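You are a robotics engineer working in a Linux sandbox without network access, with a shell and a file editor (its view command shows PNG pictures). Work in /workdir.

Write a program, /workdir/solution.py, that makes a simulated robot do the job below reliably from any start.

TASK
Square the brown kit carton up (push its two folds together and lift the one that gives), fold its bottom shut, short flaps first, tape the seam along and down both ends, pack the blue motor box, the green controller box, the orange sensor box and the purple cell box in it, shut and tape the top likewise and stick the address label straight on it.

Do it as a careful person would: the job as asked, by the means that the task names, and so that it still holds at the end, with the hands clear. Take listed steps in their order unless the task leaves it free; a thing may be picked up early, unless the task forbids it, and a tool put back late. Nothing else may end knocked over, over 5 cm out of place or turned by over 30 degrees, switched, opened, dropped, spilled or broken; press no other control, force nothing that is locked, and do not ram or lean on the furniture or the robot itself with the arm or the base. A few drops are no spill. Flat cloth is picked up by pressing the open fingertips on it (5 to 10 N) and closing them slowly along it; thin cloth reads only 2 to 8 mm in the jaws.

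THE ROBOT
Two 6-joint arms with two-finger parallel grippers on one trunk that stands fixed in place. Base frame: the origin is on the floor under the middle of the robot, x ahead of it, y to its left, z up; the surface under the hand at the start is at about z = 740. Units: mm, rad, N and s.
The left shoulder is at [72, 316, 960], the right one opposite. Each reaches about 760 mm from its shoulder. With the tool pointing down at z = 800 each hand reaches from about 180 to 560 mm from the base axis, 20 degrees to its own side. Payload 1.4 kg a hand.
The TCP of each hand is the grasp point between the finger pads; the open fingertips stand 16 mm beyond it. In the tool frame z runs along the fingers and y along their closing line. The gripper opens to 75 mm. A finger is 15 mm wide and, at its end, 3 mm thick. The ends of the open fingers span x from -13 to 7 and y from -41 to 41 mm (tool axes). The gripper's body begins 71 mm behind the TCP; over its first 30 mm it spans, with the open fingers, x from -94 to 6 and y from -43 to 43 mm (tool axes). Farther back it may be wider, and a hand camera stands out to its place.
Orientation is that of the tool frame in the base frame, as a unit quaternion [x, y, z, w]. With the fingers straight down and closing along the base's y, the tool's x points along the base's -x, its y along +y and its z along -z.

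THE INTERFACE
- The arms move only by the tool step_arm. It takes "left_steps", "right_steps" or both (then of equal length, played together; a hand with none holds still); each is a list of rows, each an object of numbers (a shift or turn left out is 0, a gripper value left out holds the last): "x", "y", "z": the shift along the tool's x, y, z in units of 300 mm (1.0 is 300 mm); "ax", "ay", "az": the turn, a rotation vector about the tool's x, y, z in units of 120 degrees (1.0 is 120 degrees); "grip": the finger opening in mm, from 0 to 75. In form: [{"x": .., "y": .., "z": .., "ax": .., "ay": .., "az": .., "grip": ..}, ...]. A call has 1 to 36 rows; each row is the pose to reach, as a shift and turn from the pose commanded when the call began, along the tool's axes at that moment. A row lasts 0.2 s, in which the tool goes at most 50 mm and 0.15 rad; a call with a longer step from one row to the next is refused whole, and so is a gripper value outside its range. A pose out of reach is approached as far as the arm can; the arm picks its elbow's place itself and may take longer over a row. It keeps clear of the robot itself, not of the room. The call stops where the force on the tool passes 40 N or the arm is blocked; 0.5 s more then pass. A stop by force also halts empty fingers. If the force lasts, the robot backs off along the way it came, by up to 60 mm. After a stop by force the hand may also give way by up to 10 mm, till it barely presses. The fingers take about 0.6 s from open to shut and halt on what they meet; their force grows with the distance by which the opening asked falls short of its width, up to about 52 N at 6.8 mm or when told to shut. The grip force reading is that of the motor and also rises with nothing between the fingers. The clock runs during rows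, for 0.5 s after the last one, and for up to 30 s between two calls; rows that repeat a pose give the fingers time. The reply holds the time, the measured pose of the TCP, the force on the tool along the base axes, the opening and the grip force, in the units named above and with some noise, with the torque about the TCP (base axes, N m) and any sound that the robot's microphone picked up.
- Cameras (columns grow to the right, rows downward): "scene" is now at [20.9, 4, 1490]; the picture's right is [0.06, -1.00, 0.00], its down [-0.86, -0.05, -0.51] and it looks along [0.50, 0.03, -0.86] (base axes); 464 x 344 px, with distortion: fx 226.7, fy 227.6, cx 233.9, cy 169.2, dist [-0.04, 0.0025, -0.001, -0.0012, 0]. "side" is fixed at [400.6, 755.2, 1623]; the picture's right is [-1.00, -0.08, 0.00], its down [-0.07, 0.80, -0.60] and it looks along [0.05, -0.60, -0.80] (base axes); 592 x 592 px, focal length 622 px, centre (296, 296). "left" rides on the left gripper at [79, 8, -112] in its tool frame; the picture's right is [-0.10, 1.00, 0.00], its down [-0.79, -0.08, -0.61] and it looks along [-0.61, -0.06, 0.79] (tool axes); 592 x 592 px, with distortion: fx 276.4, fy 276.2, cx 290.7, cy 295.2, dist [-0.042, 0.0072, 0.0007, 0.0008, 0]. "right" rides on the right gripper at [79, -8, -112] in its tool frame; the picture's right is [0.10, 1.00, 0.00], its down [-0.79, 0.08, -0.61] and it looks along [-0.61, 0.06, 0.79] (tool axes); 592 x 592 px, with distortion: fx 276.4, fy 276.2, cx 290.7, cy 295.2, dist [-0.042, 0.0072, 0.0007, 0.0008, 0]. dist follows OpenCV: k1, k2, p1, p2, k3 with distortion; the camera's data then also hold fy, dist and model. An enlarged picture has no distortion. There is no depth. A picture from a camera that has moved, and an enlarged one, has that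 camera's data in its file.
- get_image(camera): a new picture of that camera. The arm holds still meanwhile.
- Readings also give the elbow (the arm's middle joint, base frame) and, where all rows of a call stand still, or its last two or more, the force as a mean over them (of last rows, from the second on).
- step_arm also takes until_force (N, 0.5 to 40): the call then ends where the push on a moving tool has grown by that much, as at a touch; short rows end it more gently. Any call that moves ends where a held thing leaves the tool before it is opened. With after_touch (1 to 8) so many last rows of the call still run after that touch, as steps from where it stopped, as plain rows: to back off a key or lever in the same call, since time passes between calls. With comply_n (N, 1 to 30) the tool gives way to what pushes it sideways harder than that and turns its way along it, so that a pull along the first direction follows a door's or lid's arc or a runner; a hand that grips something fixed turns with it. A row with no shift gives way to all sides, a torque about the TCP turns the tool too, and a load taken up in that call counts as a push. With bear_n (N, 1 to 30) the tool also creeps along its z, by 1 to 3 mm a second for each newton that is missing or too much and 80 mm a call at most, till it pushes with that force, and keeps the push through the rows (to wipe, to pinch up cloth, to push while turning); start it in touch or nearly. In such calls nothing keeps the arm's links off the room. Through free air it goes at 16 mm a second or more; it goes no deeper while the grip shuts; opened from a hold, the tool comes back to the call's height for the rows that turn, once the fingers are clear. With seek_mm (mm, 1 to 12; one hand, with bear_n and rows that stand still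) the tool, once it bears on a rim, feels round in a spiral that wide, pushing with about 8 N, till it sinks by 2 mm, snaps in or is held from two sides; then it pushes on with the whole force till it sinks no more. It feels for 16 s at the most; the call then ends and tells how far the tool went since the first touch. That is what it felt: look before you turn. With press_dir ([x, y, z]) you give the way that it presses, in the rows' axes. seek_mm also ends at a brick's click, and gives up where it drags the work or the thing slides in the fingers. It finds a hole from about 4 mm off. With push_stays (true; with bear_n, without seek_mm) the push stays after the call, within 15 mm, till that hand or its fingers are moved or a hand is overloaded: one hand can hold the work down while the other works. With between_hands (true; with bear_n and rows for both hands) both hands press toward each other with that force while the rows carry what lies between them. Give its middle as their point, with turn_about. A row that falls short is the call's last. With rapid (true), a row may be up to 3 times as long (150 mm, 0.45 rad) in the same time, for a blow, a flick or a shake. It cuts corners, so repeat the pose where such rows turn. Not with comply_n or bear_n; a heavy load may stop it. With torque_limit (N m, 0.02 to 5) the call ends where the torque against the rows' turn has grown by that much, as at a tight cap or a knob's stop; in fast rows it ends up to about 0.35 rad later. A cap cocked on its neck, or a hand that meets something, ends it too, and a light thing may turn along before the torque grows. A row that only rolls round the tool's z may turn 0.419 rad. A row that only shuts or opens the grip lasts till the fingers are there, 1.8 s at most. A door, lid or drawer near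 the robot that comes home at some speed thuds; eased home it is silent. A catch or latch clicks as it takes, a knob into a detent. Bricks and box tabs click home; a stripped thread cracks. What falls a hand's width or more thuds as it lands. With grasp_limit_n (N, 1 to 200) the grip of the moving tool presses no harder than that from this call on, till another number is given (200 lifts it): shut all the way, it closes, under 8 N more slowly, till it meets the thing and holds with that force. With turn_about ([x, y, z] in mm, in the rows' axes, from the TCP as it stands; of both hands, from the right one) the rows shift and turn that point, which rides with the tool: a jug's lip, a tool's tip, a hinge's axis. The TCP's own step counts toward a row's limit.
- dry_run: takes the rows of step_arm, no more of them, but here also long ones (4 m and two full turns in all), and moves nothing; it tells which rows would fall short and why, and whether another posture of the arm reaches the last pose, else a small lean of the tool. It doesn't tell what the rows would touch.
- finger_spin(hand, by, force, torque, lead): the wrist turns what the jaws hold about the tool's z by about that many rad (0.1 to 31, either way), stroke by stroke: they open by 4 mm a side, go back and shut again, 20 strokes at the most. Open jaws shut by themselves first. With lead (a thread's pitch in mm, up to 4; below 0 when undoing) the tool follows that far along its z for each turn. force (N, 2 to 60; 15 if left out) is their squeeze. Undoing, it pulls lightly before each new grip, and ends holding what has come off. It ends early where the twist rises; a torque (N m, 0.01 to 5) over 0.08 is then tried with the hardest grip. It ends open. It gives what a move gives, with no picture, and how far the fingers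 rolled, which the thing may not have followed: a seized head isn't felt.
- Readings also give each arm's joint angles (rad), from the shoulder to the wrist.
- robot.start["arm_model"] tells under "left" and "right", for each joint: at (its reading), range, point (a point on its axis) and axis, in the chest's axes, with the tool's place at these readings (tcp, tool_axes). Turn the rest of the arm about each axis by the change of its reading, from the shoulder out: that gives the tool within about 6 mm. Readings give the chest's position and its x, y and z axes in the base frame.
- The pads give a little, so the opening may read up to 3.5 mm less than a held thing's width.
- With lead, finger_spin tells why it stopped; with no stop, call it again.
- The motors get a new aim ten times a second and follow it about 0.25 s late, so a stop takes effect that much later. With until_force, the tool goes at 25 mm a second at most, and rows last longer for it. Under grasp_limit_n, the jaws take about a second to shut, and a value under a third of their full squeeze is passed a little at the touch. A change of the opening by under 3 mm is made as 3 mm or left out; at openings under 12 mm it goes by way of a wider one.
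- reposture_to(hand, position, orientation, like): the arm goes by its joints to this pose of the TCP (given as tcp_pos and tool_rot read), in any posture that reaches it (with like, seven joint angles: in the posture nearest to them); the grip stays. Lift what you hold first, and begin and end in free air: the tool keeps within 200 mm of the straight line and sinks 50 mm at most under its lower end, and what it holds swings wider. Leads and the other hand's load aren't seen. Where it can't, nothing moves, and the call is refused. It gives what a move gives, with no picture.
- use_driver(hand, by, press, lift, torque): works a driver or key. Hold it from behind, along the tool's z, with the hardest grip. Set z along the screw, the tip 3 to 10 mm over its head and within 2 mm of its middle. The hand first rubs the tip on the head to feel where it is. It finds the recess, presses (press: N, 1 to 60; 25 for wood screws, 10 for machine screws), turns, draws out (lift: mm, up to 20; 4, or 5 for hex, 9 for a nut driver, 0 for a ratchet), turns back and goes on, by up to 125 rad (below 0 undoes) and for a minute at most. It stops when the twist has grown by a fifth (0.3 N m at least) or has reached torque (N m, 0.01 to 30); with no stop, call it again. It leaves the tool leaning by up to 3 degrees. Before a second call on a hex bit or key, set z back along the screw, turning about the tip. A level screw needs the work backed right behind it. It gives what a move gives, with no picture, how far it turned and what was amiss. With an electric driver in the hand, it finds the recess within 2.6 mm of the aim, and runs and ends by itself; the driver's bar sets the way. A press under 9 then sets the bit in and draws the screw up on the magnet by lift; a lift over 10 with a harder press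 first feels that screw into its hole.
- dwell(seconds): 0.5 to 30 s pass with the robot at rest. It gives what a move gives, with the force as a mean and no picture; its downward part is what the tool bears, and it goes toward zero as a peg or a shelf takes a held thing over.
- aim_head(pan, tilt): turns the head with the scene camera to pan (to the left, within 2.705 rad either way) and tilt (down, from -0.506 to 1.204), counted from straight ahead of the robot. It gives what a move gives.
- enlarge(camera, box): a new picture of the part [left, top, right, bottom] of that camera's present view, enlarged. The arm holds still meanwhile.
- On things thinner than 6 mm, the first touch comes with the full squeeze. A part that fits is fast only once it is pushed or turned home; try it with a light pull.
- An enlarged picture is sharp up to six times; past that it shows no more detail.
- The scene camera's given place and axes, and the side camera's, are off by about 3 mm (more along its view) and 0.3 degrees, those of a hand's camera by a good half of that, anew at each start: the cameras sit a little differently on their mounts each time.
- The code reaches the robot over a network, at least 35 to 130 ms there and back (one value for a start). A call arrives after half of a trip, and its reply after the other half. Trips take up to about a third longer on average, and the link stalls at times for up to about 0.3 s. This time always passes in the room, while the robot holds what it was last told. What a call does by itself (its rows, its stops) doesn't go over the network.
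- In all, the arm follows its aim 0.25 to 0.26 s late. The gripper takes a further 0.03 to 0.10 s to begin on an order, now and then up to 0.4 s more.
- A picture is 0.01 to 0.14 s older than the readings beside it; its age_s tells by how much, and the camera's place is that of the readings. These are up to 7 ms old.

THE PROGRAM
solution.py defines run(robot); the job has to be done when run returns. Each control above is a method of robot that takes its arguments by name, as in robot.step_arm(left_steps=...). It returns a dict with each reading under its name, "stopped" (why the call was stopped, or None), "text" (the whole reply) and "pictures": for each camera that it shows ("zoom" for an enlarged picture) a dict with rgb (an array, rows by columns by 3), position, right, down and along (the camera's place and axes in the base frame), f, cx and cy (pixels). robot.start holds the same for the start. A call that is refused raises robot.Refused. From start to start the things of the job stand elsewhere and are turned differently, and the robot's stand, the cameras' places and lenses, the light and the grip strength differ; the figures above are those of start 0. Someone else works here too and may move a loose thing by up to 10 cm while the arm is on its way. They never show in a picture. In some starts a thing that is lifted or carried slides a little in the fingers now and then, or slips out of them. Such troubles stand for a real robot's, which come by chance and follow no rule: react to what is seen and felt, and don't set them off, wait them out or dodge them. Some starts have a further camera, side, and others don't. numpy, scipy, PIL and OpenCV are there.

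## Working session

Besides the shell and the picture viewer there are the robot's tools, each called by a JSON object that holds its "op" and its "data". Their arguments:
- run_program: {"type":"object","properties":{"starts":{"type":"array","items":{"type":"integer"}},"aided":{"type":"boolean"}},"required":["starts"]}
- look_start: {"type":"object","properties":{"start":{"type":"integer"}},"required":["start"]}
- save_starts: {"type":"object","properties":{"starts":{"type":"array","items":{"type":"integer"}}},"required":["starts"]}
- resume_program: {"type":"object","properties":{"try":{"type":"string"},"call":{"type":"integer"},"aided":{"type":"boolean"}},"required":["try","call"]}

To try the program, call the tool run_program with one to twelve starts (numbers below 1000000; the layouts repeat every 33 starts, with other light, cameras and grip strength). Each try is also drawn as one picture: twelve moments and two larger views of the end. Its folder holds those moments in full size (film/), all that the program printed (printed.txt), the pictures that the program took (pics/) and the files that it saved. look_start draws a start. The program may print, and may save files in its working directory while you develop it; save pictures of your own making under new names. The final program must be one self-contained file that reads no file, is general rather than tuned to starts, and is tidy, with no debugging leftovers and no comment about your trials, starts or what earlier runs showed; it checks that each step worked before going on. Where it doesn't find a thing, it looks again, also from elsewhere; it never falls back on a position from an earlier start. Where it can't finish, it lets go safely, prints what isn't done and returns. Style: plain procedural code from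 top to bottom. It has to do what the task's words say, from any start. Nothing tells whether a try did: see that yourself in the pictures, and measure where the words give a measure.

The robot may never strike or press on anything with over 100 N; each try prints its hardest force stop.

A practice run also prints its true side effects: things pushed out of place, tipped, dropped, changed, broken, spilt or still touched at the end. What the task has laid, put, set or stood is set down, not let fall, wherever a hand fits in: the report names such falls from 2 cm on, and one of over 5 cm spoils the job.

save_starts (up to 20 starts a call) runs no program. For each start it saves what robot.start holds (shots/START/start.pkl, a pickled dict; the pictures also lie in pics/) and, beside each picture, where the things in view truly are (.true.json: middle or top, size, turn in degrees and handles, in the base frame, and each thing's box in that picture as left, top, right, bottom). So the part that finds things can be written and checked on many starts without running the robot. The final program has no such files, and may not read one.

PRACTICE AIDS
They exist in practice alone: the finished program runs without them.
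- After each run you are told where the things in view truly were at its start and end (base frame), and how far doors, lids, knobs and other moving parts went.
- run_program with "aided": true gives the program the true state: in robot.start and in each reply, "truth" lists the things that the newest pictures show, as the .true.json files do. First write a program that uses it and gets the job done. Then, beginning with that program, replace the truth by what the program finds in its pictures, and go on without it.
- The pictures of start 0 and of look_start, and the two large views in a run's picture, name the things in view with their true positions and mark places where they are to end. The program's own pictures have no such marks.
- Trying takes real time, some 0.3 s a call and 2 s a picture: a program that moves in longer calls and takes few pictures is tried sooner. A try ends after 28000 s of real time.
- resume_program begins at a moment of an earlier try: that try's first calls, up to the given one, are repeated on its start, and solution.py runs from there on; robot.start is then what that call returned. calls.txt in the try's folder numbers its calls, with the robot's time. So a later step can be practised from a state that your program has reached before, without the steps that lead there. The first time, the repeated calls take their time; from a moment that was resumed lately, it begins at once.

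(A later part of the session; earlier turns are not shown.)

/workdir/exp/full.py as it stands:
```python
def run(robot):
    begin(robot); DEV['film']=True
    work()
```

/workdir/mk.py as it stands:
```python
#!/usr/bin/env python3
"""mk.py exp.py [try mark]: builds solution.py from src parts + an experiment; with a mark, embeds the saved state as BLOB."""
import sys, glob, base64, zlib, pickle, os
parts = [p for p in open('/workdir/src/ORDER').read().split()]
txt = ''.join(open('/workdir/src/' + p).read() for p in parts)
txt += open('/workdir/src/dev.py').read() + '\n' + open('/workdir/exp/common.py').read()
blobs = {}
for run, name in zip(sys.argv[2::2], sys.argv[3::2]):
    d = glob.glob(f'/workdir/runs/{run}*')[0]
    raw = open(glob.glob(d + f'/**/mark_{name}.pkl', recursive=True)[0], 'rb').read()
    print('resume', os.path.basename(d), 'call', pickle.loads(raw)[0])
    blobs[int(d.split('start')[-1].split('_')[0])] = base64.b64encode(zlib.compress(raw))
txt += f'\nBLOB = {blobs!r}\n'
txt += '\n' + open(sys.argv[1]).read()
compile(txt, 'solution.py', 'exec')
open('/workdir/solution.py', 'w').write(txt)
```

```bash
cd /workdir; cat src/cal.py; python3 dry_all.py 11 | cut -c1-100 | grep -v "beyond\|lags\|trim" | tail -22
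```

```text
# ---------------------------------------------------------------- learning where the hands truly are

PARK = {h: pose([190, 500 * SIDE[h], 985], tool_axes(-Z, -X)) for h in HANDS}


def on_table(x):
    return pose([x[0], x[1], TABLE], rot(Z, x[2]))


def table_numbers(T):
    return vec(T[0, 3], T[1, 3], math.degrees(math.atan2(T[1, 0], T[0, 0])))


def find_flat_carton():
    """The pose of the flat carton, and the picture that shows it."""
    for pan, tilt in ((0.0, 1.04), (0.2, 0.95), (-0.2, 1.15)):
        call("aim_head", pan=pan, tilt=tilt)
        pic = picture("scene")
        balance("scene", [pic])
        brown = np.clip((brownness(pic) - 0.03) / 0.035, 0, 1)
        T, score = find_shape(pic, brown, TABLE + 9, oblong((185, 125)), 224, range(-135, -44, 3), (150, 800, -450, 450), 4.0, 12.0)
        if score < 0.6:
            continue
        pic = picture("scene", at(T, CORNERS * (215, 160, 0)))
        x, agree = fit([pic], lambda x: ([pic["C"]], list(panels(on_table(x), 2).values())),
                       table_numbers(T @ pose([-75, 0, 0])), (15, 15, 4), (14, 8, 5, 3))
        if agree[0][0] > 0.3 * agree[0][1]:
            return on_table(x), pic
    raise Trouble("I can't find the flat carton")


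def viewpoints(hand, target, count):
    """Poses in widely different postures from which the hand's camera sees a point."""
    s, choices = SIDE[hand], []
    for x, y, z, roll in itertools.product((220, 300, 380, 460), (150, 230, 310), (960, 1030), range(0, 360, 20)):
        eye = vec(x, s * y, z)
        R = tool_axes(target - eye, rot(Z, roll) @ X) @ rot(Y, 25)
        T = pose(eye - R @ vec(79, 0, -112), R)
        q, margin = motor_joints(hand, T)
        body = at(T, [[0, 41, 16], [0, -41, 16], [100, 0, -112], [-94, 0, -90], WRIST])
        clear = body[:, 2].min() > 845 and (s * body[:, 1]).min() > 35 and 185 < body[:, 0].min() and body[:, 0].max() < 570
        if margin > 0.15 and q[1] > 0.1 and q[2] < 2.3 and clear and np.linalg.norm(target - eye) < 450:
            choices.append((q * (1, 1, 1, 1, 1.5, 0.6), T))
    if len(choices) < count:
        raise Trouble("the carton is out of the hands' sight")
    chosen = [min(choices, key=lambda c: c[0][5])]
    while len(chosen) < count:
        chosen.append(max(choices, key=lambda c: min(np.linalg.norm(c[0] - d[0]) for d in chosen)))
    return [T for _, T in sorted(chosen, key=lambda c: c[0][5])]


def fingertip_pixel(light, guess):
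    u, v = np.int32(np.round(guess))
    big = cv2.resize(light[v - 16:v + 24, u - 16:u + 16], None, fx=4, fy=4, interpolation=cv2.INTER_CUBIC)
    dark, bright = np.percentile(big[-24:], 15), np.median(big[:40])
    parts = cv2.connectedComponents(np.uint8(big < (dark + bright) / 2))[1]
    rows, columns = np.nonzero(parts == np.bincount(parts[-1], parts[-1] > 0).argmax())
    if bright < 1.5 * dark + 20 or rows.min() < 4:
        return guess
    return vec(u - 16.4 + columns[rows < rows.min() + 6].mean() / 4, v - 16.5 + rows.min() / 4)


def camera_mount(hand, pics):
    """Where the camera sits on the hand, from where it sees the open fingertips."""
    M, tips = S["given mount"][hand], np.array([[6.2, -39.15, 16], [6.2, 39.15, 16]])
    light = np.sort([np.asarray(p["rgb"], np.float32).sum(2) for p in pics], 0)[-2]
    guess = project(pics[0], M, tips)
    seen = np.array([fingertip_pixel(light, g) for g in guess])
    J = np.column_stack([(project(pics[0], shifted(M, d), tips) - guess).ravel() for d in np.eye(3)])
    return shifted(M, np.linalg.solve(J.T @ J + np.eye(3) * 0.05, J.T @ (seen - guess).ravel()))


def solve_errors(carton, scene, pics):
    """Fits the arms' errors, the head camera's error and the carton's place to the pictures of the carton."""
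    mounts = {h: camera_mount(h, pics[h]) for h in HANDS}
    arm = [1.0, 1.5, 1.5, 3.5, 2.5, 3.5, 10, 10, 7, 0.4, 0.4, 0.05] + [0.7] * 3 + [0.17] * 3

    def mount(hand, x):
        return pose(TIP) @ nudge(x[12:18]) @ pose(-TIP) @ mounts[hand]

    def cameras(hand, x):
        return [true_pose(hand, p["q"], x[:12]) @ mount(hand, x) for p in pics[hand]]

    flat = list(panels(carton, 2).values())
    first = [fit(pics[h], lambda x: (cameras(h, x), flat), np.zeros(18), arm, (40, 30, 20, 12, 8))[0] for h in HANDS]
    x, agree = fit([scene] + pics["left"] + pics["right"],
                   lambda x: ([scene["C"] @ nudge(x[3:9])] + cameras("left", x[9:27]) + cameras("right", x[27:]),
                              list(panels(on_table(x), 2).values())),
                   np.r_[table_numbers(carton), np.zeros(42)], [8, 8, 2, 3, 3, 6, 0.3, 0.3, 0.3] + arm * 2, (6, 4, 3, 3),
                   np.r_[table_numbers(carton), np.zeros(6), first[0], first[1]])
    good = np.array([a > 0.3 * n for a, n in agree[1:]])
    if min(part.mean() for part in np.split(good, 2)) < 0.7:
        return None
    S["mount"]["scene"] = S["mount"]["scene"] @ nudge(x[3:9])
    S["lens"]["scene"]["C"] = camera_pose(S["lens"]["scene"]) @ S["mount"]["scene"]
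    for h, part in zip(HANDS, (x[9:27], x[27:])):
        S["error"][h], S["mount"][h] = part[:12], mount(h, part)
        S["aim"][h] = true_pose(h, joints_for(h, S["sent"][h])[0])
    return on_table(x)


def calibrate():
    """Looks at the flat carton with every camera; gives the carton's pose."""
    start = S["robot"].start["pictures"]
    S["given mount"] = {h: inv(read_pose(h)) @ camera_pose(start[h]) for h in HANDS}
    S["mount"] = dict(S["given mount"], scene=np.eye(4))
    S["lens"] = {h: start[h] for h in HANDS}
    S["gain"] = {camera: np.ones(3) for camera in S["mount"]}
    for _ in range(3):
        travel(PARK, grips={h: 75 for h in HANDS})
        carton, scene = find_flat_carton()
        views = {h: viewpoints(h, at(carton, [75, 0, 0]), 5) for h in HANDS}
        pics = {h: [] for h in HANDS}
        for k in range(5):
            travel({h: views[h][k] for h in HANDS}, hold=2)
            for h in HANDS:
                pics[h].append(picture(h))
        for h in HANDS:
            balance(h, pics[h])
        note("calibration", (carton, scene, pics))
        carton = solve_errors(carton, scene, pics)
        if carton is not None:
            return carton
    raise Trouble("the hands' cameras don't agree on where the carton is")
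   bring [445.   0. -90.  90.] [430.   0. -22.  90.] 25.0
   slide [445.   0. -90.  90.] [430.   0. -22.  90.] left [-1, -1, 40] 25.0
   turn bottom up [430.   0. -22.  90.] [420.  -25.   -3.2  90. ] 35.0
   turn on end [420.  -25.   -3.2  90. ] [420.   0.   0.  90.] 36.0
   bring [ 420.    0. -180.   90.] [ 440.    0. -105.   90.] 18.3
   slide [ 420.    0. -180.   90.] [ 440.    0. -105.   90.] right [-1, 1, 40] 25.0
   pick blue 0 0 0 0 10.2
   high 0.0
   pick green 0 0 0 0 6.0
   high 0.0
   pick orange 0 0 0 0 6.2
   high 0.0
   pick purple 0 0 0 0 6.0
   high 0.0
   bring [ 440.    0. -105.   90.] [430.   0. -22.  90.] 18.4
   slide [ 440.    0. -105.   90.] [430.   0. -22.  90.] left [-1, -1, 40] 25.0
   gun to [ 711.6 -317.     2. ] -2.1
   pinch (15, 25) 25.0
   slide till [430.   0. -22.  90.] [420.  20.  32.  90.] 25.0
   tips upright [430.   0. -22.  90.] [420.  20.  32.  90.] {'left': (np.float64(25.0), (0, 0, -40))
   The carton is packed, taped and labelled.
   sim 525 s, calls 277, real 37
```

```bash
cd /workdir; rm -rf src_bak4; cp -r src src_bak4; ./mk.py exp/full.py
```

```text
(no output)
```

{"op": "run_program", "data": {"starts": [297,299,301,302,303,306,307,308,320,321,324,326], "aided": true}}

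```text
start 297: the program ran to its end; ended at 741 s after 478 calls; force stops 0; side effects: none; picture: runs/099_start297/film.png
truly, at the start (base frame, mm): brown kit carton middle [423.0, 109.0, 742.0], turned -75.0 degrees; blue motor box middle [461.0, 458.0, 762.0], turned -86.0 degrees; brown kit carton inside top [380.0, 98.0, 818.0], turned -75.0 degrees; green controller box middle [460.0, 358.0, 759.0], turned -93.0 degrees; orange sensor box middle [353.0, 456.0, 760.0], turned -95.0 degrees; purple cell box middle [353.0, 356.0, 759.0], turned -84.0 degrees; address label middle [563.0, -391.0, 815.0], turned -100.0 degrees; red tape gun middle [482.0, -240.0, 769.0], turned -2.0 degrees; label feeder middle [589.0, -395.0, 777.0], turned -100.0 degrees; order board middle [404.0, 407.0, 744.0], turned -89.0 degrees; brown kit carton right bottom flap middle [388.0, -92.0, 744.0], turned to -0.0 degrees (shut 90.0, open 0.0); brown kit carton back bottom flap middle [375.0, -59.0, 751.0], turned to 0.0 degrees (shut 90.0, open 0.0); brown kit carton right wall middle [470.0, -70.0, 744.0], turned to 2.0 degrees (shut 90.0, open 0.0); brown kit carton back wall middle [461.0, -36.0, 751.0], turned to 178.0 degrees (shut 90.0, open 0.0)
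truly, at the end (base frame, mm): brown kit carton middle [376.0, 84.0, 792.0], turned 29.0 degrees; blue motor box middle [445.0, 84.0, 761.0], turned 116.0 degrees; green controller box middle [360.0, 36.0, 758.0], turned 118.0 degrees; orange sensor box middle [465.0, 25.0, 759.0], turned 118.0 degrees; purple cell box middle [403.0, -13.0, 757.0], turned 118.0 degrees; address label middle [430.0, -12.0, 845.0], turned -62.0 degrees; order board middle [404.0, 407.0, 744.0], turned -89.0 degrees
truly, parts that move: brown kit carton right bottom flap turns from 90 (shut) to 0 (open) degrees: -0 at the start, -0 to 159.3 on the way, 89.9 at the end; brown kit carton back bottom flap turns from 90 (shut) to 0 (open) degrees: 0 at the start, 0 to 90.5 on the way, 90 at the end; brown kit carton right wall turns from 90 (shut) to 0 (open) degrees: 2 at the start, 2 to 91.6 on the way, 87.5 at the end; brown kit carton back wall turns from 90 (shut) to 0 (open) degrees: 178 at the start, 45 to 178 on the way, 92.5 at the end; brown kit carton left top flap turns from 90 (shut) to 0 (open) degrees: 0 at the start, 0 to 155.4 on the way, 94 at the end; brown kit carton left wall turns from 90 (shut) to 0 (open) degrees: 2 at the start, 2 to 135 on the way, 87.5 at the end; brown kit carton front top flap turns from 90 (shut) to 0 (open) degrees: 0 at the start, 0 to 90.4 on the way, 90.2 at the end; brown kit carton left bottom flap turns from 90 (shut) to 0 (open) degrees: 0 at the start, 0 to 153.8 on the way, 89.7 at the end

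start 299: the program ran to its end; ended at 532 s after 347 calls; force stops 0; side effects: camp cell was dropped, not set down; purple cell box was let fall 11 cm into its place; picture: runs/099_start299/film.png
truly, at the start (base frame, mm): brown kit carton middle [495.0, 36.0, 742.0], turned -98.0 degrees; blue motor box middle [603.0, 323.0, 762.0], turned -88.0 degrees; brown kit carton inside top [450.0, 42.0, 818.0], turned -98.0 degrees; green controller box middle [599.0, 223.0, 759.0], turned -95.0 degrees; orange sensor box middle [495.0, 324.0, 760.0], turned -97.0 degrees; purple cell box middle [492.0, 224.0, 759.0], turned -86.0 degrees; address label middle [497.0, -458.0, 815.0], turned -84.0 degrees; brown kit carton back bottom flap middle [385.0, -100.0, 751.0], turned to 0.0 degrees (shut 90.0, open 0.0); brown kit carton back wall middle [473.0, -113.0, 751.0], turned to 178.0 degrees (shut 90.0, open 0.0); brown kit carton front bottom flap middle [407.0, 48.0, 742.0], turned to 0.0 degrees (shut 90.0, open 0.0); brown kit carton left bottom flap middle [415.0, 82.0, 748.0], turned to 0.0 degrees (shut 90.0, open 0.0); brown kit carton left wall middle [499.0, 70.0, 748.0], turned to 2.0 degrees (shut 90.0, open 0.0); brown kit carton back top flap middle [561.0, -125.0, 751.0], turned to 0.0 degrees (shut 90.0, open 0.0); red tape gun middle [475.0, -296.0, 769.0], turned -1.0 degrees; brown kit carton front top flap middle [582.0, 23.0, 742.0], turned to 0.0 degrees (shut 90.0, open 0.0); brown kit carton left top flap middle [584.0, 58.0, 748.0], turned to 0.0 degrees (shut 90.0, open 0.0)
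truly, at the end (base frame, mm): brown kit carton middle [486.0, 0.0, 792.0], turned -106.0 degrees; blue motor box middle [461.0, 27.0, 760.0], turned -15.0 degrees; brown kit carton inside top [412.0, 21.0, 748.0], turned -106.0 degrees; green controller box middle [409.0, 52.0, 758.0], turned -17.0 degrees; orange sensor box middle [445.0, -48.0, 759.0], turned -19.0 degrees; purple cell box middle [597.0, 212.0, 759.0], turned -85.0 degrees; address label middle [497.0, -458.0, 815.0], turned -84.0 degrees; red tape gun middle [308.0, -502.0, 769.0], turned 59.0 degrees; label feeder middle [523.0, -456.0, 777.0], turned -84.0 degrees
truly, parts that move: brown kit carton back bottom flap turns from 90 (shut) to 0 (open) degrees: 0 at the start, 0 to 90.5 on the way, 90.2 at the end; brown kit carton back wall turns from 90 (shut) to 0 (open) degrees: 178 at the start, 45 to 178 on the way, 92.6 at the end; brown kit carton front bottom flap turns from 90 (shut) to 0 (open) degrees: 0 at the start, -0.4 to 90.5 on the way, 90.3 at the end; brown kit carton left bottom flap turns from 90 (shut) to 0 (open) degrees: 0 at the start, 0 to 155 on the way, 90 at the end; brown kit carton left wall turns from 90 (shut) to 0 (open) degrees: 2 at the start, 2 to 135 on the way, 87.4 at the end; brown kit carton back top flap turns from 90 (shut) to 0 (open) degrees: 0 at the start, -0.8 to 2.1 on the way, -0.6 at the end; brown kit carton front top flap turns from 90 (shut) to 0 (open) degrees: 0 at the start, 0 to 3.7 on the way, 1.4 at the end; brown kit carton left top flap turns from 90 (shut) to 0 (open) degrees: 0 at the start, 0 to 1.5 on the way, 1.3 at the end

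start 301: the program ran to its end; ended at 763 s after 463 calls; force stops 0; side effects: none; picture: runs/099_start301/film.png
truly, at the start (base frame, mm): brown kit carton middle [506.0, 72.0, 742.0], turned -85.0 degrees; blue motor box middle [574.0, 316.0, 762.0], turned -153.0 degrees; brown kit carton inside top [462.0, 68.0, 818.0], turned -85.0 degrees; green controller box middle [482.0, 278.0, 759.0], turned -160.0 degrees; orange sensor box middle [530.0, 415.0, 760.0], turned -162.0 degrees; purple cell box middle [438.0, 376.0, 759.0], turned -151.0 degrees; address label middle [581.0, -391.0, 815.0], turned -87.0 degrees; brown kit carton back bottom flap middle [432.0, -86.0, 751.0], turned to 0.0 degrees (shut 90.0, open 0.0); brown kit carton front bottom flap middle [418.0, 63.0, 742.0], turned to 0.0 degrees (shut 90.0, open 0.0); brown kit carton left bottom flap middle [418.0, 99.0, 748.0], turned to 0.0 degrees (shut 90.0, open 0.0); brown kit carton back wall middle [521.0, -77.0, 751.0], turned to 178.0 degrees (shut 90.0, open 0.0); brown kit carton left wall middle [503.0, 107.0, 748.0], turned to 2.0 degrees (shut 90.0, open 0.0); brown kit carton back top flap middle [609.0, -69.0, 751.0], turned to 0.0 degrees (shut 90.0, open 0.0); order board middle [505.0, 349.0, 744.0], turned -156.0 degrees; red tape gun middle [563.0, -240.0, 769.0], turned -2.0 degrees; brown kit carton front top flap middle [595.0, 80.0, 742.0], turned to 0.0 degrees (shut 90.0, open 0.0)
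truly, at the end (base frame, mm): brown kit carton middle [380.0, 92.0, 792.0], turned 23.0 degrees; blue motor box middle [447.0, 85.0, 761.0], turned -65.0 degrees; green controller box middle [359.0, 46.0, 758.0], turned 114.0 degrees; orange sensor box middle [463.0, 22.0, 759.0], turned -67.0 degrees; purple cell box middle [397.0, -12.0, 757.0], turned 115.0 degrees; address label middle [422.0, -10.0, 845.0], turned -69.0 degrees; order board middle [505.0, 349.0, 744.0], turned -156.0 degrees
truly, parts that move: brown kit carton back bottom flap turns from 90 (shut) to 0 (open) degrees: 0 at the start, 0 to 90.5 on the way, 90 at the end; brown kit carton front bottom flap turns from 90 (shut) to 0 (open) degrees: 0 at the start, -0.2 to 90.6 on the way, 90 at the end; brown kit carton left bottom flap turns from 90 (shut) to 0 (open) degrees: 0 at the start, 0 to 156.9 on the way, 89.7 at the end; brown kit carton back wall turns from 90 (shut) to 0 (open) degrees: 178 at the start, 45 to 178 on the way, 92.6 at the end; brown kit carton left wall turns from 90 (shut) to 0 (open) degrees: 2 at the start, 2 to 135 on the way, 87.4 at the end; brown kit carton back top flap turns from 90 (shut) to 0 (open) degrees: 0 at the start, -1 to 90.4 on the way, 90.3 at the end; brown kit carton front top flap turns from 90 (shut) to 0 (open) degrees: 0 at the start, 0 to 90.4 on the way, 90.3 at the end; brown kit carton left top flap turns from 90 (shut) to 0 (open) degrees: 0 at the start, 0 to 154.9 on the way, 93.8 at the end

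start 302: the program ran to its end; ended at 312 s after 235 calls; force stops 0; side effects: none; picture: runs/099_start302/film.png
truly, at the start (base frame, mm): brown kit carton middle [395.0, -30.0, 742.0], turned -92.0 degrees; blue motor box middle [240.0, 245.0, 762.0], turned 82.0 degrees; brown kit carton inside top [351.0, -29.0, 818.0], turned -92.0 degrees; green controller box middle [263.0, 343.0, 759.0], turned 75.0 degrees; orange sensor box middle [346.0, 224.0, 760.0], turned 73.0 degrees; purple cell box middle [368.0, 322.0, 759.0], turned 84.0 degrees; address label middle [440.0, -536.0, 815.0], turned -88.0 degrees; order board middle [307.0, 283.0, 744.0], turned 79.0 degrees; red tape gun middle [372.0, -389.0, 769.0], turned -2.0 degrees; brown kit carton left bottom flap middle [311.0, 7.0, 748.0], turned to 0.0 degrees (shut 90.0, open 0.0); brown kit carton left wall middle [396.0, 5.0, 748.0], turned to 2.0 degrees (shut 90.0, open 0.0); label feeder middle [466.0, -535.0, 777.0], turned -88.0 degrees; brown kit carton front bottom flap middle [306.0, -28.0, 742.0], turned to 0.0 degrees (shut 90.0, open 0.0); brown kit carton left top flap middle [481.0, 2.0, 748.0], turned to 0.0 degrees (shut 90.0, open 0.0); brown kit carton right bottom flap middle [305.0, -213.0, 744.0], turned to -0.0 degrees (shut 90.0, open 0.0); brown kit carton front top flap middle [484.0, -33.0, 742.0], turned to 0.0 degrees (shut 90.0, open 0.0)
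truly, at the end (base frame, mm): brown kit carton middle [434.0, 52.0, 742.0], turned -88.0 degrees; blue motor box middle [240.0, 245.0, 762.0], turned 82.0 degrees; brown kit carton inside top [389.0, 50.0, 819.0], turned -88.0 degrees; green controller box middle [263.0, 343.0, 759.0], turned 75.0 degrees; orange sensor box middle [346.0, 224.0, 760.0], turned 73.0 degrees; purple cell box middle [368.0, 322.0, 759.0], turned 84.0 degrees; address label middle [440.0, -536.0, 815.0], turned -88.0 degrees; red tape gun middle [240.0, -526.0, 769.0], turned 47.0 degrees; label feeder middle [466.0, -535.0, 777.0], turned -88.0 degrees; order board middle [307.0, 283.0, 744.0], turned 79.0 degrees
truly, parts that move: brown kit carton left bottom flap turns from 90 (shut) to 0 (open) degrees: 0 at the start, -0.1 to 0 on the way, 0 at the end; brown kit carton left wall turns from 90 (shut) to 0 (open) degrees: 2 at the start, 2 to 89.7 on the way, 42.5 at the end; brown kit carton front bottom flap turns from 90 (shut) to 0 (open) degrees: 0 at the start, 0 to 1.2 on the way, 0.1 at the end; brown kit carton left top flap turns from 90 (shut) to 0 (open) degrees: 0 at the start, -0.1 to 0.8 on the way, -0.1 at the end; brown kit carton right bottom flap turns from 90 (shut) to 0 (open) degrees: -0 at the start, -0.3 to -0 on the way, -0.1 at the end; brown kit carton front top flap turns from 90 (shut) to 0 (open) degrees: 0 at the start, 0 to 1 on the way, 0.6 at the end; brown kit carton back bottom flap turns from 90 (shut) to 0 (open) degrees: 0 at the start, 0 to 0.5 on the way, 0.5 at the end; brown kit carton right wall turns from 90 (shut) to 0 (open) degrees: 2 at the start, 2 to 70.9 on the way, 42.5 at the end

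start 303: the program ran to its end; ended at 740 s after 476 calls; force stops 0; side effects: none; picture: runs/099_start303/film.png
truly, at the start (base frame, mm): brown kit carton middle [445.0, 82.0, 742.0], turned -88.0 degrees; blue motor box middle [519.0, 365.0, 762.0], turned -94.0 degrees; brown kit carton inside top [400.0, 81.0, 818.0], turned -88.0 degrees; green controller box middle [503.0, 267.0, 759.0], turned -101.0 degrees; orange sensor box middle [412.0, 379.0, 760.0], turned -103.0 degrees; purple cell box middle [397.0, 280.0, 759.0], turned -92.0 degrees; address label middle [492.0, -395.0, 815.0], turned -111.0 degrees; order board middle [455.0, 323.0, 744.0], turned -97.0 degrees; label feeder middle [517.0, -405.0, 777.0], turned -111.0 degrees; red tape gun middle [417.0, -239.0, 769.0], turned -3.0 degrees; brown kit carton left bottom flap middle [359.0, 115.0, 748.0], turned to 0.0 degrees (shut 90.0, open 0.0); brown kit carton left wall middle [444.0, 118.0, 748.0], turned to 2.0 degrees (shut 90.0, open 0.0); brown kit carton front bottom flap middle [356.0, 80.0, 742.0], turned to 0.0 degrees (shut 90.0, open 0.0); brown kit carton left top flap middle [529.0, 120.0, 748.0], turned to 0.0 degrees (shut 90.0, open 0.0); brown kit carton front top flap middle [533.0, 85.0, 742.0], turned to 0.0 degrees (shut 90.0, open 0.0); brown kit carton right bottom flap middle [365.0, -105.0, 744.0], turned to -0.0 degrees (shut 90.0, open 0.0)
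truly, at the end (base frame, mm): brown kit carton middle [369.0, 86.0, 792.0], turned 28.0 degrees; green controller box middle [379.0, -15.0, 758.0], turned 118.0 degrees; orange sensor box middle [430.0, 89.0, 759.0], turned 116.0 degrees; purple cell box middle [459.0, 23.0, 758.0], turned 118.0 degrees; address label middle [423.0, -10.0, 845.0], turned -63.0 degrees; order board middle [455.0, 323.0, 744.0], turned -97.0 degrees; label feeder middle [516.0, -405.0, 777.0], turned -111.0 degrees; red tape gun middle [414.0, -235.0, 769.0], turned 0.0 degrees
truly, parts that move: brown kit carton left bottom flap turns from 90 (shut) to 0 (open) degrees: 0 at the start, 0 to 160.5 on the way, 89.7 at the end; brown kit carton left wall turns from 90 (shut) to 0 (open) degrees: 2 at the start, 2 to 135 on the way, 87.5 at the end; brown kit carton front bottom flap turns from 90 (shut) to 0 (open) degrees: 0 at the start, -0.3 to 90.6 on the way, 90 at the end; brown kit carton left top flap turns from 90 (shut) to 0 (open) degrees: 0 at the start, 0 to 155.8 on the way, 94.4 at the end; brown kit carton front top flap turns from 90 (shut) to 0 (open) degrees: 0 at the start, 0 to 90.4 on the way, 90.4 at the end; brown kit carton right bottom flap turns from 90 (shut) to 0 (open) degrees: -0 at the start, -0 to 154.6 on the way, 89.7 at the end; brown kit carton right wall turns from 90 (shut) to 0 (open) degrees: 2 at the start, 2 to 135 on the way, 87.5 at the end; brown kit carton back wall turns from 90 (shut) to 0 (open) degrees: 178 at the start, 45 to 178 on the way, 92.5 at the end

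start 306: the program ran to its end; ended at 703 s after 432 calls; force stops 0; side effects: none; picture: runs/099_start306/film.png
truly, at the start (base frame, mm): brown kit carton middle [464.0, -26.0, 742.0], turned -92.0 degrees; blue motor box middle [439.0, 160.0, 762.0], turned 100.0 degrees; brown kit carton inside top [419.0, -24.0, 818.0], turned -92.0 degrees; green controller box middle [429.0, 260.0, 759.0], turned 93.0 degrees; orange sensor box middle [546.0, 174.0, 760.0], turned 91.0 degrees; purple cell box middle [535.0, 273.0, 759.0], turned 102.0 degrees; address label middle [476.0, -513.0, 815.0], turned -82.0 degrees; brown kit carton back bottom flap middle [370.0, -173.0, 751.0], turned to 0.0 degrees (shut 90.0, open 0.0); brown kit carton right bottom flap middle [373.0, -208.0, 744.0], turned to -0.0 degrees (shut 90.0, open 0.0); brown kit carton front bottom flap middle [375.0, -23.0, 742.0], turned to 0.0 degrees (shut 90.0, open 0.0); brown kit carton back wall middle [459.0, -176.0, 751.0], turned to 178.0 degrees (shut 90.0, open 0.0); brown kit carton left bottom flap middle [380.0, 12.0, 748.0], turned to 0.0 degrees (shut 90.0, open 0.0); brown kit carton right wall middle [458.0, -211.0, 744.0], turned to 2.0 degrees (shut 90.0, open 0.0); brown kit carton left wall middle [465.0, 9.0, 748.0], turned to 2.0 degrees (shut 90.0, open 0.0); brown kit carton back top flap middle [548.0, -179.0, 751.0], turned to 0.0 degrees (shut 90.0, open 0.0); brown kit carton front top flap middle [553.0, -29.0, 742.0], turned to 0.0 degrees (shut 90.0, open 0.0)
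truly, at the end (base frame, mm): brown kit carton middle [400.0, -115.0, 792.0], turned 161.0 degrees; blue motor box middle [355.0, -65.0, 761.0], turned 73.0 degrees; green controller box middle [446.0, -94.0, 758.0], turned 71.0 degrees; purple cell box middle [454.0, -28.0, 757.0], turned 71.0 degrees; address label middle [476.0, -513.0, 815.0], turned -82.0 degrees; red tape gun middle [354.0, -477.0, 769.0], turned 58.0 degrees; label feeder middle [502.0, -510.0, 777.0], turned -82.0 degrees
truly, parts that move: brown kit carton back bottom flap turns from 90 (shut) to 0 (open) degrees: 0 at the start, 0 to 90.4 on the way, 90 at the end; brown kit carton right bottom flap turns from 90 (shut) to 0 (open) degrees: -0 at the start, -0 to 156.6 on the way, 89.7 at the end; brown kit carton front bottom flap turns from 90 (shut) to 0 (open) degrees: 0 at the start, -0.4 to 90.5 on the way, 90 at the end; brown kit carton back wall turns from 90 (shut) to 0 (open) degrees: 178 at the start, 45 to 178 on the way, 92.6 at the end; brown kit carton left bottom flap turns from 90 (shut) to 0 (open) degrees: 0 at the start, 0 to 158 on the way, 89.7 at the end; brown kit carton right wall turns from 90 (shut) to 0 (open) degrees: 2 at the start, 2 to 135 on the way, 87.4 at the end; brown kit carton left wall turns from 90 (shut) to 0 (open) degrees: 2 at the start, 2 to 135 on the way, 87.4 at the end; brown kit carton back top flap turns from 90 (shut) to 0 (open) degrees: 0 at the start, 0 to 90.4 on the way, 50.1 at the end

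start 307: the program ran to its end; ended at 766 s after 476 calls; force stops 0; side effects: none; picture: runs/099_start307/film.png
truly, at the start (base frame, mm): brown kit carton middle [335.0, 61.0, 742.0], turned -103.0 degrees; blue motor box middle [249.0, 274.0, 762.0], turned 93.0 degrees; brown kit carton inside top [291.0, 71.0, 818.0], turned -103.0 degrees; green controller box middle [252.0, 374.0, 759.0], turned 86.0 degrees; orange sensor box middle [357.0, 274.0, 760.0], turned 84.0 degrees; purple cell box middle [359.0, 374.0, 759.0], turned 95.0 degrees; address label middle [460.0, -459.0, 815.0], turned -88.0 degrees; order board middle [307.0, 324.0, 744.0], turned 90.0 degrees; brown kit carton back bottom flap middle [215.0, -66.0, 751.0], turned to 0.0 degrees (shut 90.0, open 0.0); brown kit carton back wall middle [302.0, -85.0, 751.0], turned to 178.0 degrees (shut 90.0, open 0.0); brown kit carton front bottom flap middle [248.0, 81.0, 742.0], turned to 0.0 degrees (shut 90.0, open 0.0); brown kit carton left bottom flap middle [260.0, 114.0, 748.0], turned to 0.0 degrees (shut 90.0, open 0.0); brown kit carton left wall middle [342.0, 95.0, 748.0], turned to 2.0 degrees (shut 90.0, open 0.0); brown kit carton right bottom flap middle [211.0, -101.0, 744.0], turned to -0.0 degrees (shut 90.0, open 0.0); brown kit carton right wall middle [294.0, -120.0, 744.0], turned to 2.0 degrees (shut 90.0, open 0.0); brown kit carton back top flap middle [388.0, -105.0, 751.0], turned to 0.0 degrees (shut 90.0, open 0.0)
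truly, at the end (base frame, mm): brown kit carton middle [402.0, 104.0, 792.0], turned 30.0 degrees; green controller box middle [381.0, 46.0, 758.0], turned -50.0 degrees; orange sensor box middle [491.0, 44.0, 759.0], turned -59.0 degrees; purple cell box middle [428.0, 4.0, 758.0], turned -59.0 degrees; address label middle [460.0, 13.0, 845.0], turned -61.0 degrees; order board middle [307.0, 324.0, 744.0], turned 90.0 degrees; label feeder middle [486.0, -458.0, 777.0], turned -87.0 degrees; red tape gun middle [399.0, -305.0, 769.0], turned 6.0 degrees
truly, parts that move: brown kit carton back bottom flap turns from 90 (shut) to 0 (open) degrees: 0 at the start, -1.6 to 90.5 on the way, 90 at the end; brown kit carton back wall turns from 90 (shut) to 0 (open) degrees: 178 at the start, 45 to 178 on the way, 92.6 at the end; brown kit carton front bottom flap turns from 90 (shut) to 0 (open) degrees: 0 at the start, -1.5 to 90.5 on the way, 90 at the end; brown kit carton left bottom flap turns from 90 (shut) to 0 (open) degrees: 0 at the start, 0 to 156.9 on the way, 89.7 at the end; brown kit carton left wall turns from 90 (shut) to 0 (open) degrees: 2 at the start, 2 to 135 on the way, 87.4 at the end; brown kit carton right bottom flap turns from 90 (shut) to 0 (open) degrees: -0 at the start, -0 to 159.7 on the way, 89.7 at the end; brown kit carton right wall turns from 90 (shut) to 0 (open) degrees: 2 at the start, 2 to 135 on the way, 87.4 at the end; brown kit carton back top flap turns from 90 (shut) to 0 (open) degrees: 0 at the start, -0.7 to 90.4 on the way, 90.3 at the end

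start 308: the program ran to its end; ended at 785 s after 478 calls; force stops 0; side effects: none; picture: runs/099_start308/film.png
truly, at the start (base frame, mm): brown kit carton middle [468.0, 58.0, 742.0], turned -101.0 degrees; blue motor box middle [394.0, 388.0, 762.0], turned 57.0 degrees; brown kit carton inside top [424.0, 67.0, 818.0], turned -101.0 degrees; green controller box middle [455.0, 467.0, 759.0], turned 50.0 degrees; orange sensor box middle [481.0, 324.0, 760.0], turned 48.0 degrees; purple cell box middle [541.0, 404.0, 759.0], turned 59.0 degrees; address label middle [618.0, -387.0, 815.0], turned -93.0 degrees; brown kit carton back bottom flap middle [351.0, -71.0, 751.0], turned to 0.0 degrees (shut 90.0, open 0.0); brown kit carton right bottom flap middle [348.0, -106.0, 744.0], turned to -0.0 degrees (shut 90.0, open 0.0); brown kit carton back wall middle [438.0, -89.0, 751.0], turned to 178.0 degrees (shut 90.0, open 0.0); brown kit carton front bottom flap middle [381.0, 76.0, 742.0], turned to 0.0 degrees (shut 90.0, open 0.0); brown kit carton right wall middle [431.0, -123.0, 744.0], turned to 2.0 degrees (shut 90.0, open 0.0); brown kit carton left bottom flap middle [391.0, 110.0, 748.0], turned to 0.0 degrees (shut 90.0, open 0.0); brown kit carton left wall middle [475.0, 93.0, 748.0], turned to 2.0 degrees (shut 90.0, open 0.0); brown kit carton back top flap middle [525.0, -106.0, 751.0], turned to 0.0 degrees (shut 90.0, open 0.0); brown kit carton right top flap middle [515.0, -140.0, 744.0], turned to -0.0 degrees (shut 90.0, open 0.0)
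truly, at the end (base frame, mm): brown kit carton middle [418.0, 108.0, 792.0], turned 25.0 degrees; purple cell box middle [436.0, 6.0, 757.0], turned -65.0 degrees; address label middle [468.0, 10.0, 845.0], turned -67.0 degrees; order board middle [470.0, 394.0, 744.0], turned 54.0 degrees
truly, parts that move: brown kit carton back bottom flap turns from 90 (shut) to 0 (open) degrees: 0 at the start, 0 to 90.4 on the way, 90 at the end; brown kit carton right bottom flap turns from 90 (shut) to 0 (open) degrees: -0 at the start, -0 to 156.3 on the way, 89.7 at the end; brown kit carton back wall turns from 90 (shut) to 0 (open) degrees: 178 at the start, 45 to 178 on the way, 92.5 at the end; brown kit carton front bottom flap turns from 90 (shut) to 0 (open) degrees: 0 at the start, -1 to 90.6 on the way, 90 at the end; brown kit carton right wall turns from 90 (shut) to 0 (open) degrees: 2 at the start, 2 to 135 on the way, 87.5 at the end; brown kit carton left bottom flap turns from 90 (shut) to 0 (open) degrees: 0 at the start, 0 to 156.4 on the way, 89.7 at the end; brown kit carton left wall turns from 90 (shut) to 0 (open) degrees: 2 at the start, 2 to 135 on the way, 87.5 at the end; brown kit carton back top flap turns from 90 (shut) to 0 (open) degrees: 0 at the start, -1.4 to 90.4 on the way, 90.3 at the end

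start 320: the program ran to its end; ended at 774 s after 469 calls; force stops 0; side effects: none; picture: runs/099_start320/film.png
truly, at the start (base frame, mm): brown kit carton middle [397.0, -29.0, 742.0], turned -89.0 degrees; blue motor box middle [378.0, 352.0, 762.0], turned -16.0 degrees; brown kit carton inside top [352.0, -30.0, 818.0], turned -89.0 degrees; green controller box middle [471.0, 316.0, 759.0], turned -23.0 degrees; orange sensor box middle [342.0, 250.0, 760.0], turned -25.0 degrees; purple cell box middle [436.0, 215.0, 759.0], turned -14.0 degrees; address label middle [515.0, -541.0, 815.0], turned -90.0 degrees; brown kit carton back bottom flap middle [312.0, -181.0, 751.0], turned to 0.0 degrees (shut 90.0, open 0.0); brown kit carton front bottom flap middle [308.0, -31.0, 742.0], turned to 0.0 degrees (shut 90.0, open 0.0); brown kit carton left bottom flap middle [311.0, 4.0, 748.0], turned to 0.0 degrees (shut 90.0, open 0.0); brown kit carton right bottom flap middle [317.0, -216.0, 744.0], turned to -0.0 degrees (shut 90.0, open 0.0); order board middle [406.0, 281.0, 744.0], turned -19.0 degrees; brown kit carton back wall middle [401.0, -179.0, 751.0], turned to 178.0 degrees (shut 90.0, open 0.0); brown kit carton left wall middle [396.0, 6.0, 748.0], turned to 2.0 degrees (shut 90.0, open 0.0); brown kit carton right wall middle [402.0, -214.0, 744.0], turned to 2.0 degrees (shut 90.0, open 0.0); brown kit carton left top flap middle [481.0, 8.0, 748.0], turned to 0.0 degrees (shut 90.0, open 0.0)
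truly, at the end (base frame, mm): brown kit carton middle [382.0, 58.0, 792.0], turned 29.0 degrees; purple cell box middle [410.0, -40.0, 757.0], turned -61.0 degrees; address label middle [437.0, -34.0, 845.0], turned -63.0 degrees; red tape gun middle [415.0, -389.0, 769.0], turned -6.0 degrees; order board middle [406.0, 281.0, 744.0], turned -19.0 degrees; label feeder middle [541.0, -541.0, 777.0], turned -90.0 degrees
truly, parts that move: brown kit carton back bottom flap turns from 90 (shut) to 0 (open) degrees: 0 at the start, 0 to 90.4 on the way, 90 at the end; brown kit carton front bottom flap turns from 90 (shut) to 0 (open) degrees: 0 at the start, -0.2 to 90.5 on the way, 90 at the end; brown kit carton left bottom flap turns from 90 (shut) to 0 (open) degrees: 0 at the start, 0 to 156.2 on the way, 89.7 at the end; brown kit carton right bottom flap turns from 90 (shut) to 0 (open) degrees: -0 at the start, -0 to 153.3 on the way, 89.7 at the end; brown kit carton back wall turns from 90 (shut) to 0 (open) degrees: 178 at the start, 45 to 178 on the way, 92.5 at the end; brown kit carton left wall turns from 90 (shut) to 0 (open) degrees: 2 at the start, 2 to 135 on the way, 87.5 at the end; brown kit carton right wall turns from 90 (shut) to 0 (open) degrees: 2 at the start, 2 to 135 on the way, 87.5 at the end; brown kit carton left top flap turns from 90 (shut) to 0 (open) degrees: 0 at the start, 0 to 154.8 on the way, 93.7 at the end

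start 321: the program ran to its end; ended at 778 s after 488 calls; force stops 0; side effects: none; picture: runs/099_start321/film.png
truly, at the start (base frame, mm): brown kit carton middle [530.0, 134.0, 742.0], turned -87.0 degrees; blue motor box middle [413.0, 434.0, 762.0], turned 23.0 degrees; brown kit carton inside top [485.0, 132.0, 818.0], turned -87.0 degrees; green controller box middle [508.0, 465.0, 759.0], turned 16.0 degrees; orange sensor box middle [450.0, 332.0, 760.0], turned 14.0 degrees; purple cell box middle [544.0, 364.0, 759.0], turned 25.0 degrees; address label middle [581.0, -399.0, 815.0], turned -102.0 degrees; brown kit carton back bottom flap middle [448.0, -20.0, 751.0], turned to 0.0 degrees (shut 90.0, open 0.0); order board middle [480.0, 396.0, 744.0], turned 20.0 degrees; brown kit carton right bottom flap middle [453.0, -55.0, 744.0], turned to -0.0 degrees (shut 90.0, open 0.0); brown kit carton left bottom flap middle [443.0, 165.0, 748.0], turned to 0.0 degrees (shut 90.0, open 0.0); brown kit carton front bottom flap middle [441.0, 130.0, 742.0], turned to 0.0 degrees (shut 90.0, open 0.0); brown kit carton back wall middle [537.0, -16.0, 751.0], turned to 178.0 degrees (shut 90.0, open 0.0); brown kit carton left wall middle [528.0, 169.0, 748.0], turned to 2.0 degrees (shut 90.0, open 0.0); brown kit carton left top flap middle [613.0, 173.0, 748.0], turned to 0.0 degrees (shut 90.0, open 0.0); brown kit carton back top flap middle [625.0, -11.0, 751.0], turned to 0.0 degrees (shut 90.0, open 0.0)
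truly, at the end (base frame, mm): brown kit carton middle [399.0, 95.0, 792.0], turned 24.0 degrees; blue motor box middle [463.0, 85.0, 761.0], turned -66.0 degrees; green controller box middle [379.0, 50.0, 758.0], turned 112.0 degrees; orange sensor box middle [482.0, 26.0, 759.0], turned 114.0 degrees; purple cell box middle [415.0, -8.0, 758.0], turned -65.0 degrees; address label middle [447.0, -7.0, 845.0], turned -67.0 degrees; order board middle [480.0, 396.0, 744.0], turned 20.0 degrees
truly, parts that move: brown kit carton back bottom flap turns from 90 (shut) to 0 (open) degrees: 0 at the start, 0 to 90.4 on the way, 90 at the end; brown kit carton right bottom flap turns from 90 (shut) to 0 (open) degrees: -0 at the start, -0 to 154.6 on the way, 90 at the end; brown kit carton left bottom flap turns from 90 (shut) to 0 (open) degrees: 0 at the start, 0 to 161.7 on the way, 89.7 at the end; brown kit carton front bottom flap turns from 90 (shut) to 0 (open) degrees: 0 at the start, 0 to 90.7 on the way, 90 at the end; brown kit carton back wall turns from 90 (shut) to 0 (open) degrees: 178 at the start, 45 to 178 on the way, 92.6 at the end; brown kit carton left wall turns from 90 (shut) to 0 (open) degrees: 2 at the start, 2 to 135 on the way, 87.4 at the end; brown kit carton left top flap turns from 90 (shut) to 0 (open) degrees: 0 at the start, 0 to 162.3 on the way, 98.5 at the end; brown kit carton back top flap turns from 90 (shut) to 0 (open) degrees: 0 at the start, -0.5 to 90.4 on the way, 90.3 at the end

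start 324: the program ran to its end; ended at 730 s after 476 calls; force stops 0; side effects: none; picture: runs/099_start324/film.png
truly, at the start (base frame, mm): brown kit carton middle [317.0, 89.0, 742.0], turned -95.0 degrees; blue motor box middle [249.0, 300.0, 762.0], turned 85.0 degrees; brown kit carton inside top [273.0, 93.0, 818.0], turned -95.0 degrees; green controller box middle [266.0, 398.0, 759.0], turned 78.0 degrees; orange sensor box middle [356.0, 284.0, 760.0], turned 76.0 degrees; purple cell box middle [372.0, 383.0, 759.0], turned 87.0 degrees; address label middle [358.0, -395.0, 815.0], turned -103.0 degrees; order board middle [314.0, 341.0, 744.0], turned 82.0 degrees; brown kit carton back wall middle [306.0, -60.0, 751.0], turned to 178.0 degrees (shut 90.0, open 0.0); brown kit carton back bottom flap middle [217.0, -53.0, 751.0], turned to 0.0 degrees (shut 90.0, open 0.0); brown kit carton front bottom flap middle [229.0, 96.0, 742.0], turned to 0.0 degrees (shut 90.0, open 0.0); brown kit carton left wall middle [320.0, 124.0, 748.0], turned to 2.0 degrees (shut 90.0, open 0.0); brown kit carton left bottom flap middle [236.0, 131.0, 748.0], turned to 0.0 degrees (shut 90.0, open 0.0); brown kit carton back top flap middle [394.0, -67.0, 751.0], turned to 0.0 degrees (shut 90.0, open 0.0); brown kit carton front top flap middle [406.0, 82.0, 742.0], turned to 0.0 degrees (shut 90.0, open 0.0); brown kit carton left top flap middle [405.0, 118.0, 748.0], turned to 0.0 degrees (shut 90.0, open 0.0)
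truly, at the end (base frame, mm): brown kit carton middle [414.0, 109.0, 792.0], turned 28.0 degrees; blue motor box middle [478.0, 107.0, 761.0], turned -60.0 degrees; green controller box middle [394.0, 57.0, 758.0], turned -56.0 degrees; orange sensor box middle [501.0, 48.0, 759.0], turned -62.0 degrees; purple cell box middle [436.0, 9.0, 758.0], turned -60.0 degrees; address label middle [468.0, 12.0, 845.0], turned -64.0 degrees; label feeder middle [383.0, -401.0, 777.0], turned -103.0 degrees; order board middle [314.0, 341.0, 744.0], turned 82.0 degrees; red tape gun middle [392.0, -247.0, 769.0], turned -1.0 degrees
truly, parts that move: brown kit carton back wall turns from 90 (shut) to 0 (open) degrees: 178 at the start, 45 to 178 on the way, 92.6 at the end; brown kit carton back bottom flap turns from 90 (shut) to 0 (open) degrees: 0 at the start, 0 to 90.5 on the way, 90 at the end; brown kit carton front bottom flap turns from 90 (shut) to 0 (open) degrees: 0 at the start, -0.1 to 90.6 on the way, 90 at the end; brown kit carton left wall turns from 90 (shut) to 0 (open) degrees: 2 at the start, 2 to 135 on the way, 87.4 at the end; brown kit carton left bottom flap turns from 90 (shut) to 0 (open) degrees: 0 at the start, 0 to 158.6 on the way, 89.7 at the end; brown kit carton back top flap turns from 90 (shut) to 0 (open) degrees: 0 at the start, -1.6 to 90.4 on the way, 90.3 at the end; brown kit carton front top flap turns from 90 (shut) to 0 (open) degrees: 0 at the start, 0 to 90.4 on the way, 90 at the end; brown kit carton left top flap turns from 90 (shut) to 0 (open) degrees: 0 at the start, 0 to 155.7 on the way, 94.2 at the end

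start 326: the program ran to its end; ended at 874 s after 564 calls; force stops 0; side effects: none; picture: runs/099_start326/film.png
truly, at the start (base frame, mm): brown kit carton middle [476.0, 46.0, 742.0], turned -80.0 degrees; blue motor box middle [387.0, 388.0, 762.0], turned 89.0 degrees; brown kit carton inside top [432.0, 38.0, 818.0], turned -80.0 degrees; green controller box middle [397.0, 487.0, 759.0], turned 82.0 degrees; orange sensor box middle [494.0, 380.0, 760.0], turned 80.0 degrees; purple cell box middle [504.0, 479.0, 759.0], turned 91.0 degrees; address label middle [540.0, -463.0, 815.0], turned -76.0 degrees; label feeder middle [565.0, -456.0, 777.0], turned -76.0 degrees; brown kit carton right bottom flap middle [426.0, -151.0, 744.0], turned to -0.0 degrees (shut 90.0, open 0.0); order board middle [448.0, 433.0, 744.0], turned 86.0 degrees; red tape gun middle [553.0, -290.0, 769.0], turned 5.0 degrees; brown kit carton back bottom flap middle [415.0, -118.0, 751.0], turned to 0.0 degrees (shut 90.0, open 0.0); brown kit carton back wall middle [503.0, -102.0, 751.0], turned to 178.0 degrees (shut 90.0, open 0.0)
truly, at the end (base frame, mm): brown kit carton middle [410.0, 104.0, 792.0], turned 28.0 degrees; blue motor box middle [475.0, 100.0, 761.0], turned -61.0 degrees; green controller box middle [392.0, 58.0, 758.0], turned -61.0 degrees; orange sensor box middle [502.0, 46.0, 759.0], turned -62.0 degrees; purple cell box middle [434.0, 7.0, 757.0], turned -63.0 degrees; address label middle [462.0, 8.0, 845.0], turned -63.0 degrees; order board middle [448.0, 433.0, 744.0], turned 86.0 degrees; label feeder middle [565.0, -457.0, 777.0], turned -76.0 degrees
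truly, parts that move: brown kit carton right bottom flap turns from 90 (shut) to 0 (open) degrees: -0 at the start, -0 to 159.4 on the way, 89.7 at the end; brown kit carton back bottom flap turns from 90 (shut) to 0 (open) degrees: 0 at the start, 0 to 90.5 on the way, 90 at the end; brown kit carton back wall turns from 90 (shut) to 0 (open) degrees: 178 at the start, 45 to 178 on the way, 92.6 at the end; brown kit carton left wall turns from 90 (shut) to 0 (open) degrees: 2 at the start, 2 to 135 on the way, 87.4 at the end; brown kit carton left top flap turns from 90 (shut) to 0 (open) degrees: 0 at the start, 0 to 159.9 on the way, 96.8 at the end; brown kit carton left bottom flap turns from 90 (shut) to 0 (open) degrees: 0 at the start, 0 to 156.5 on the way, 89.7 at the end; brown kit carton front bottom flap turns from 90 (shut) to 0 (open) degrees: 0 at the start, 0 to 90.5 on the way, 90 at the end; brown kit carton front top flap turns from 90 (shut) to 0 (open) degrees: 0 at the start, -2.8 to 90.5 on the way, 90.2 at the end
```

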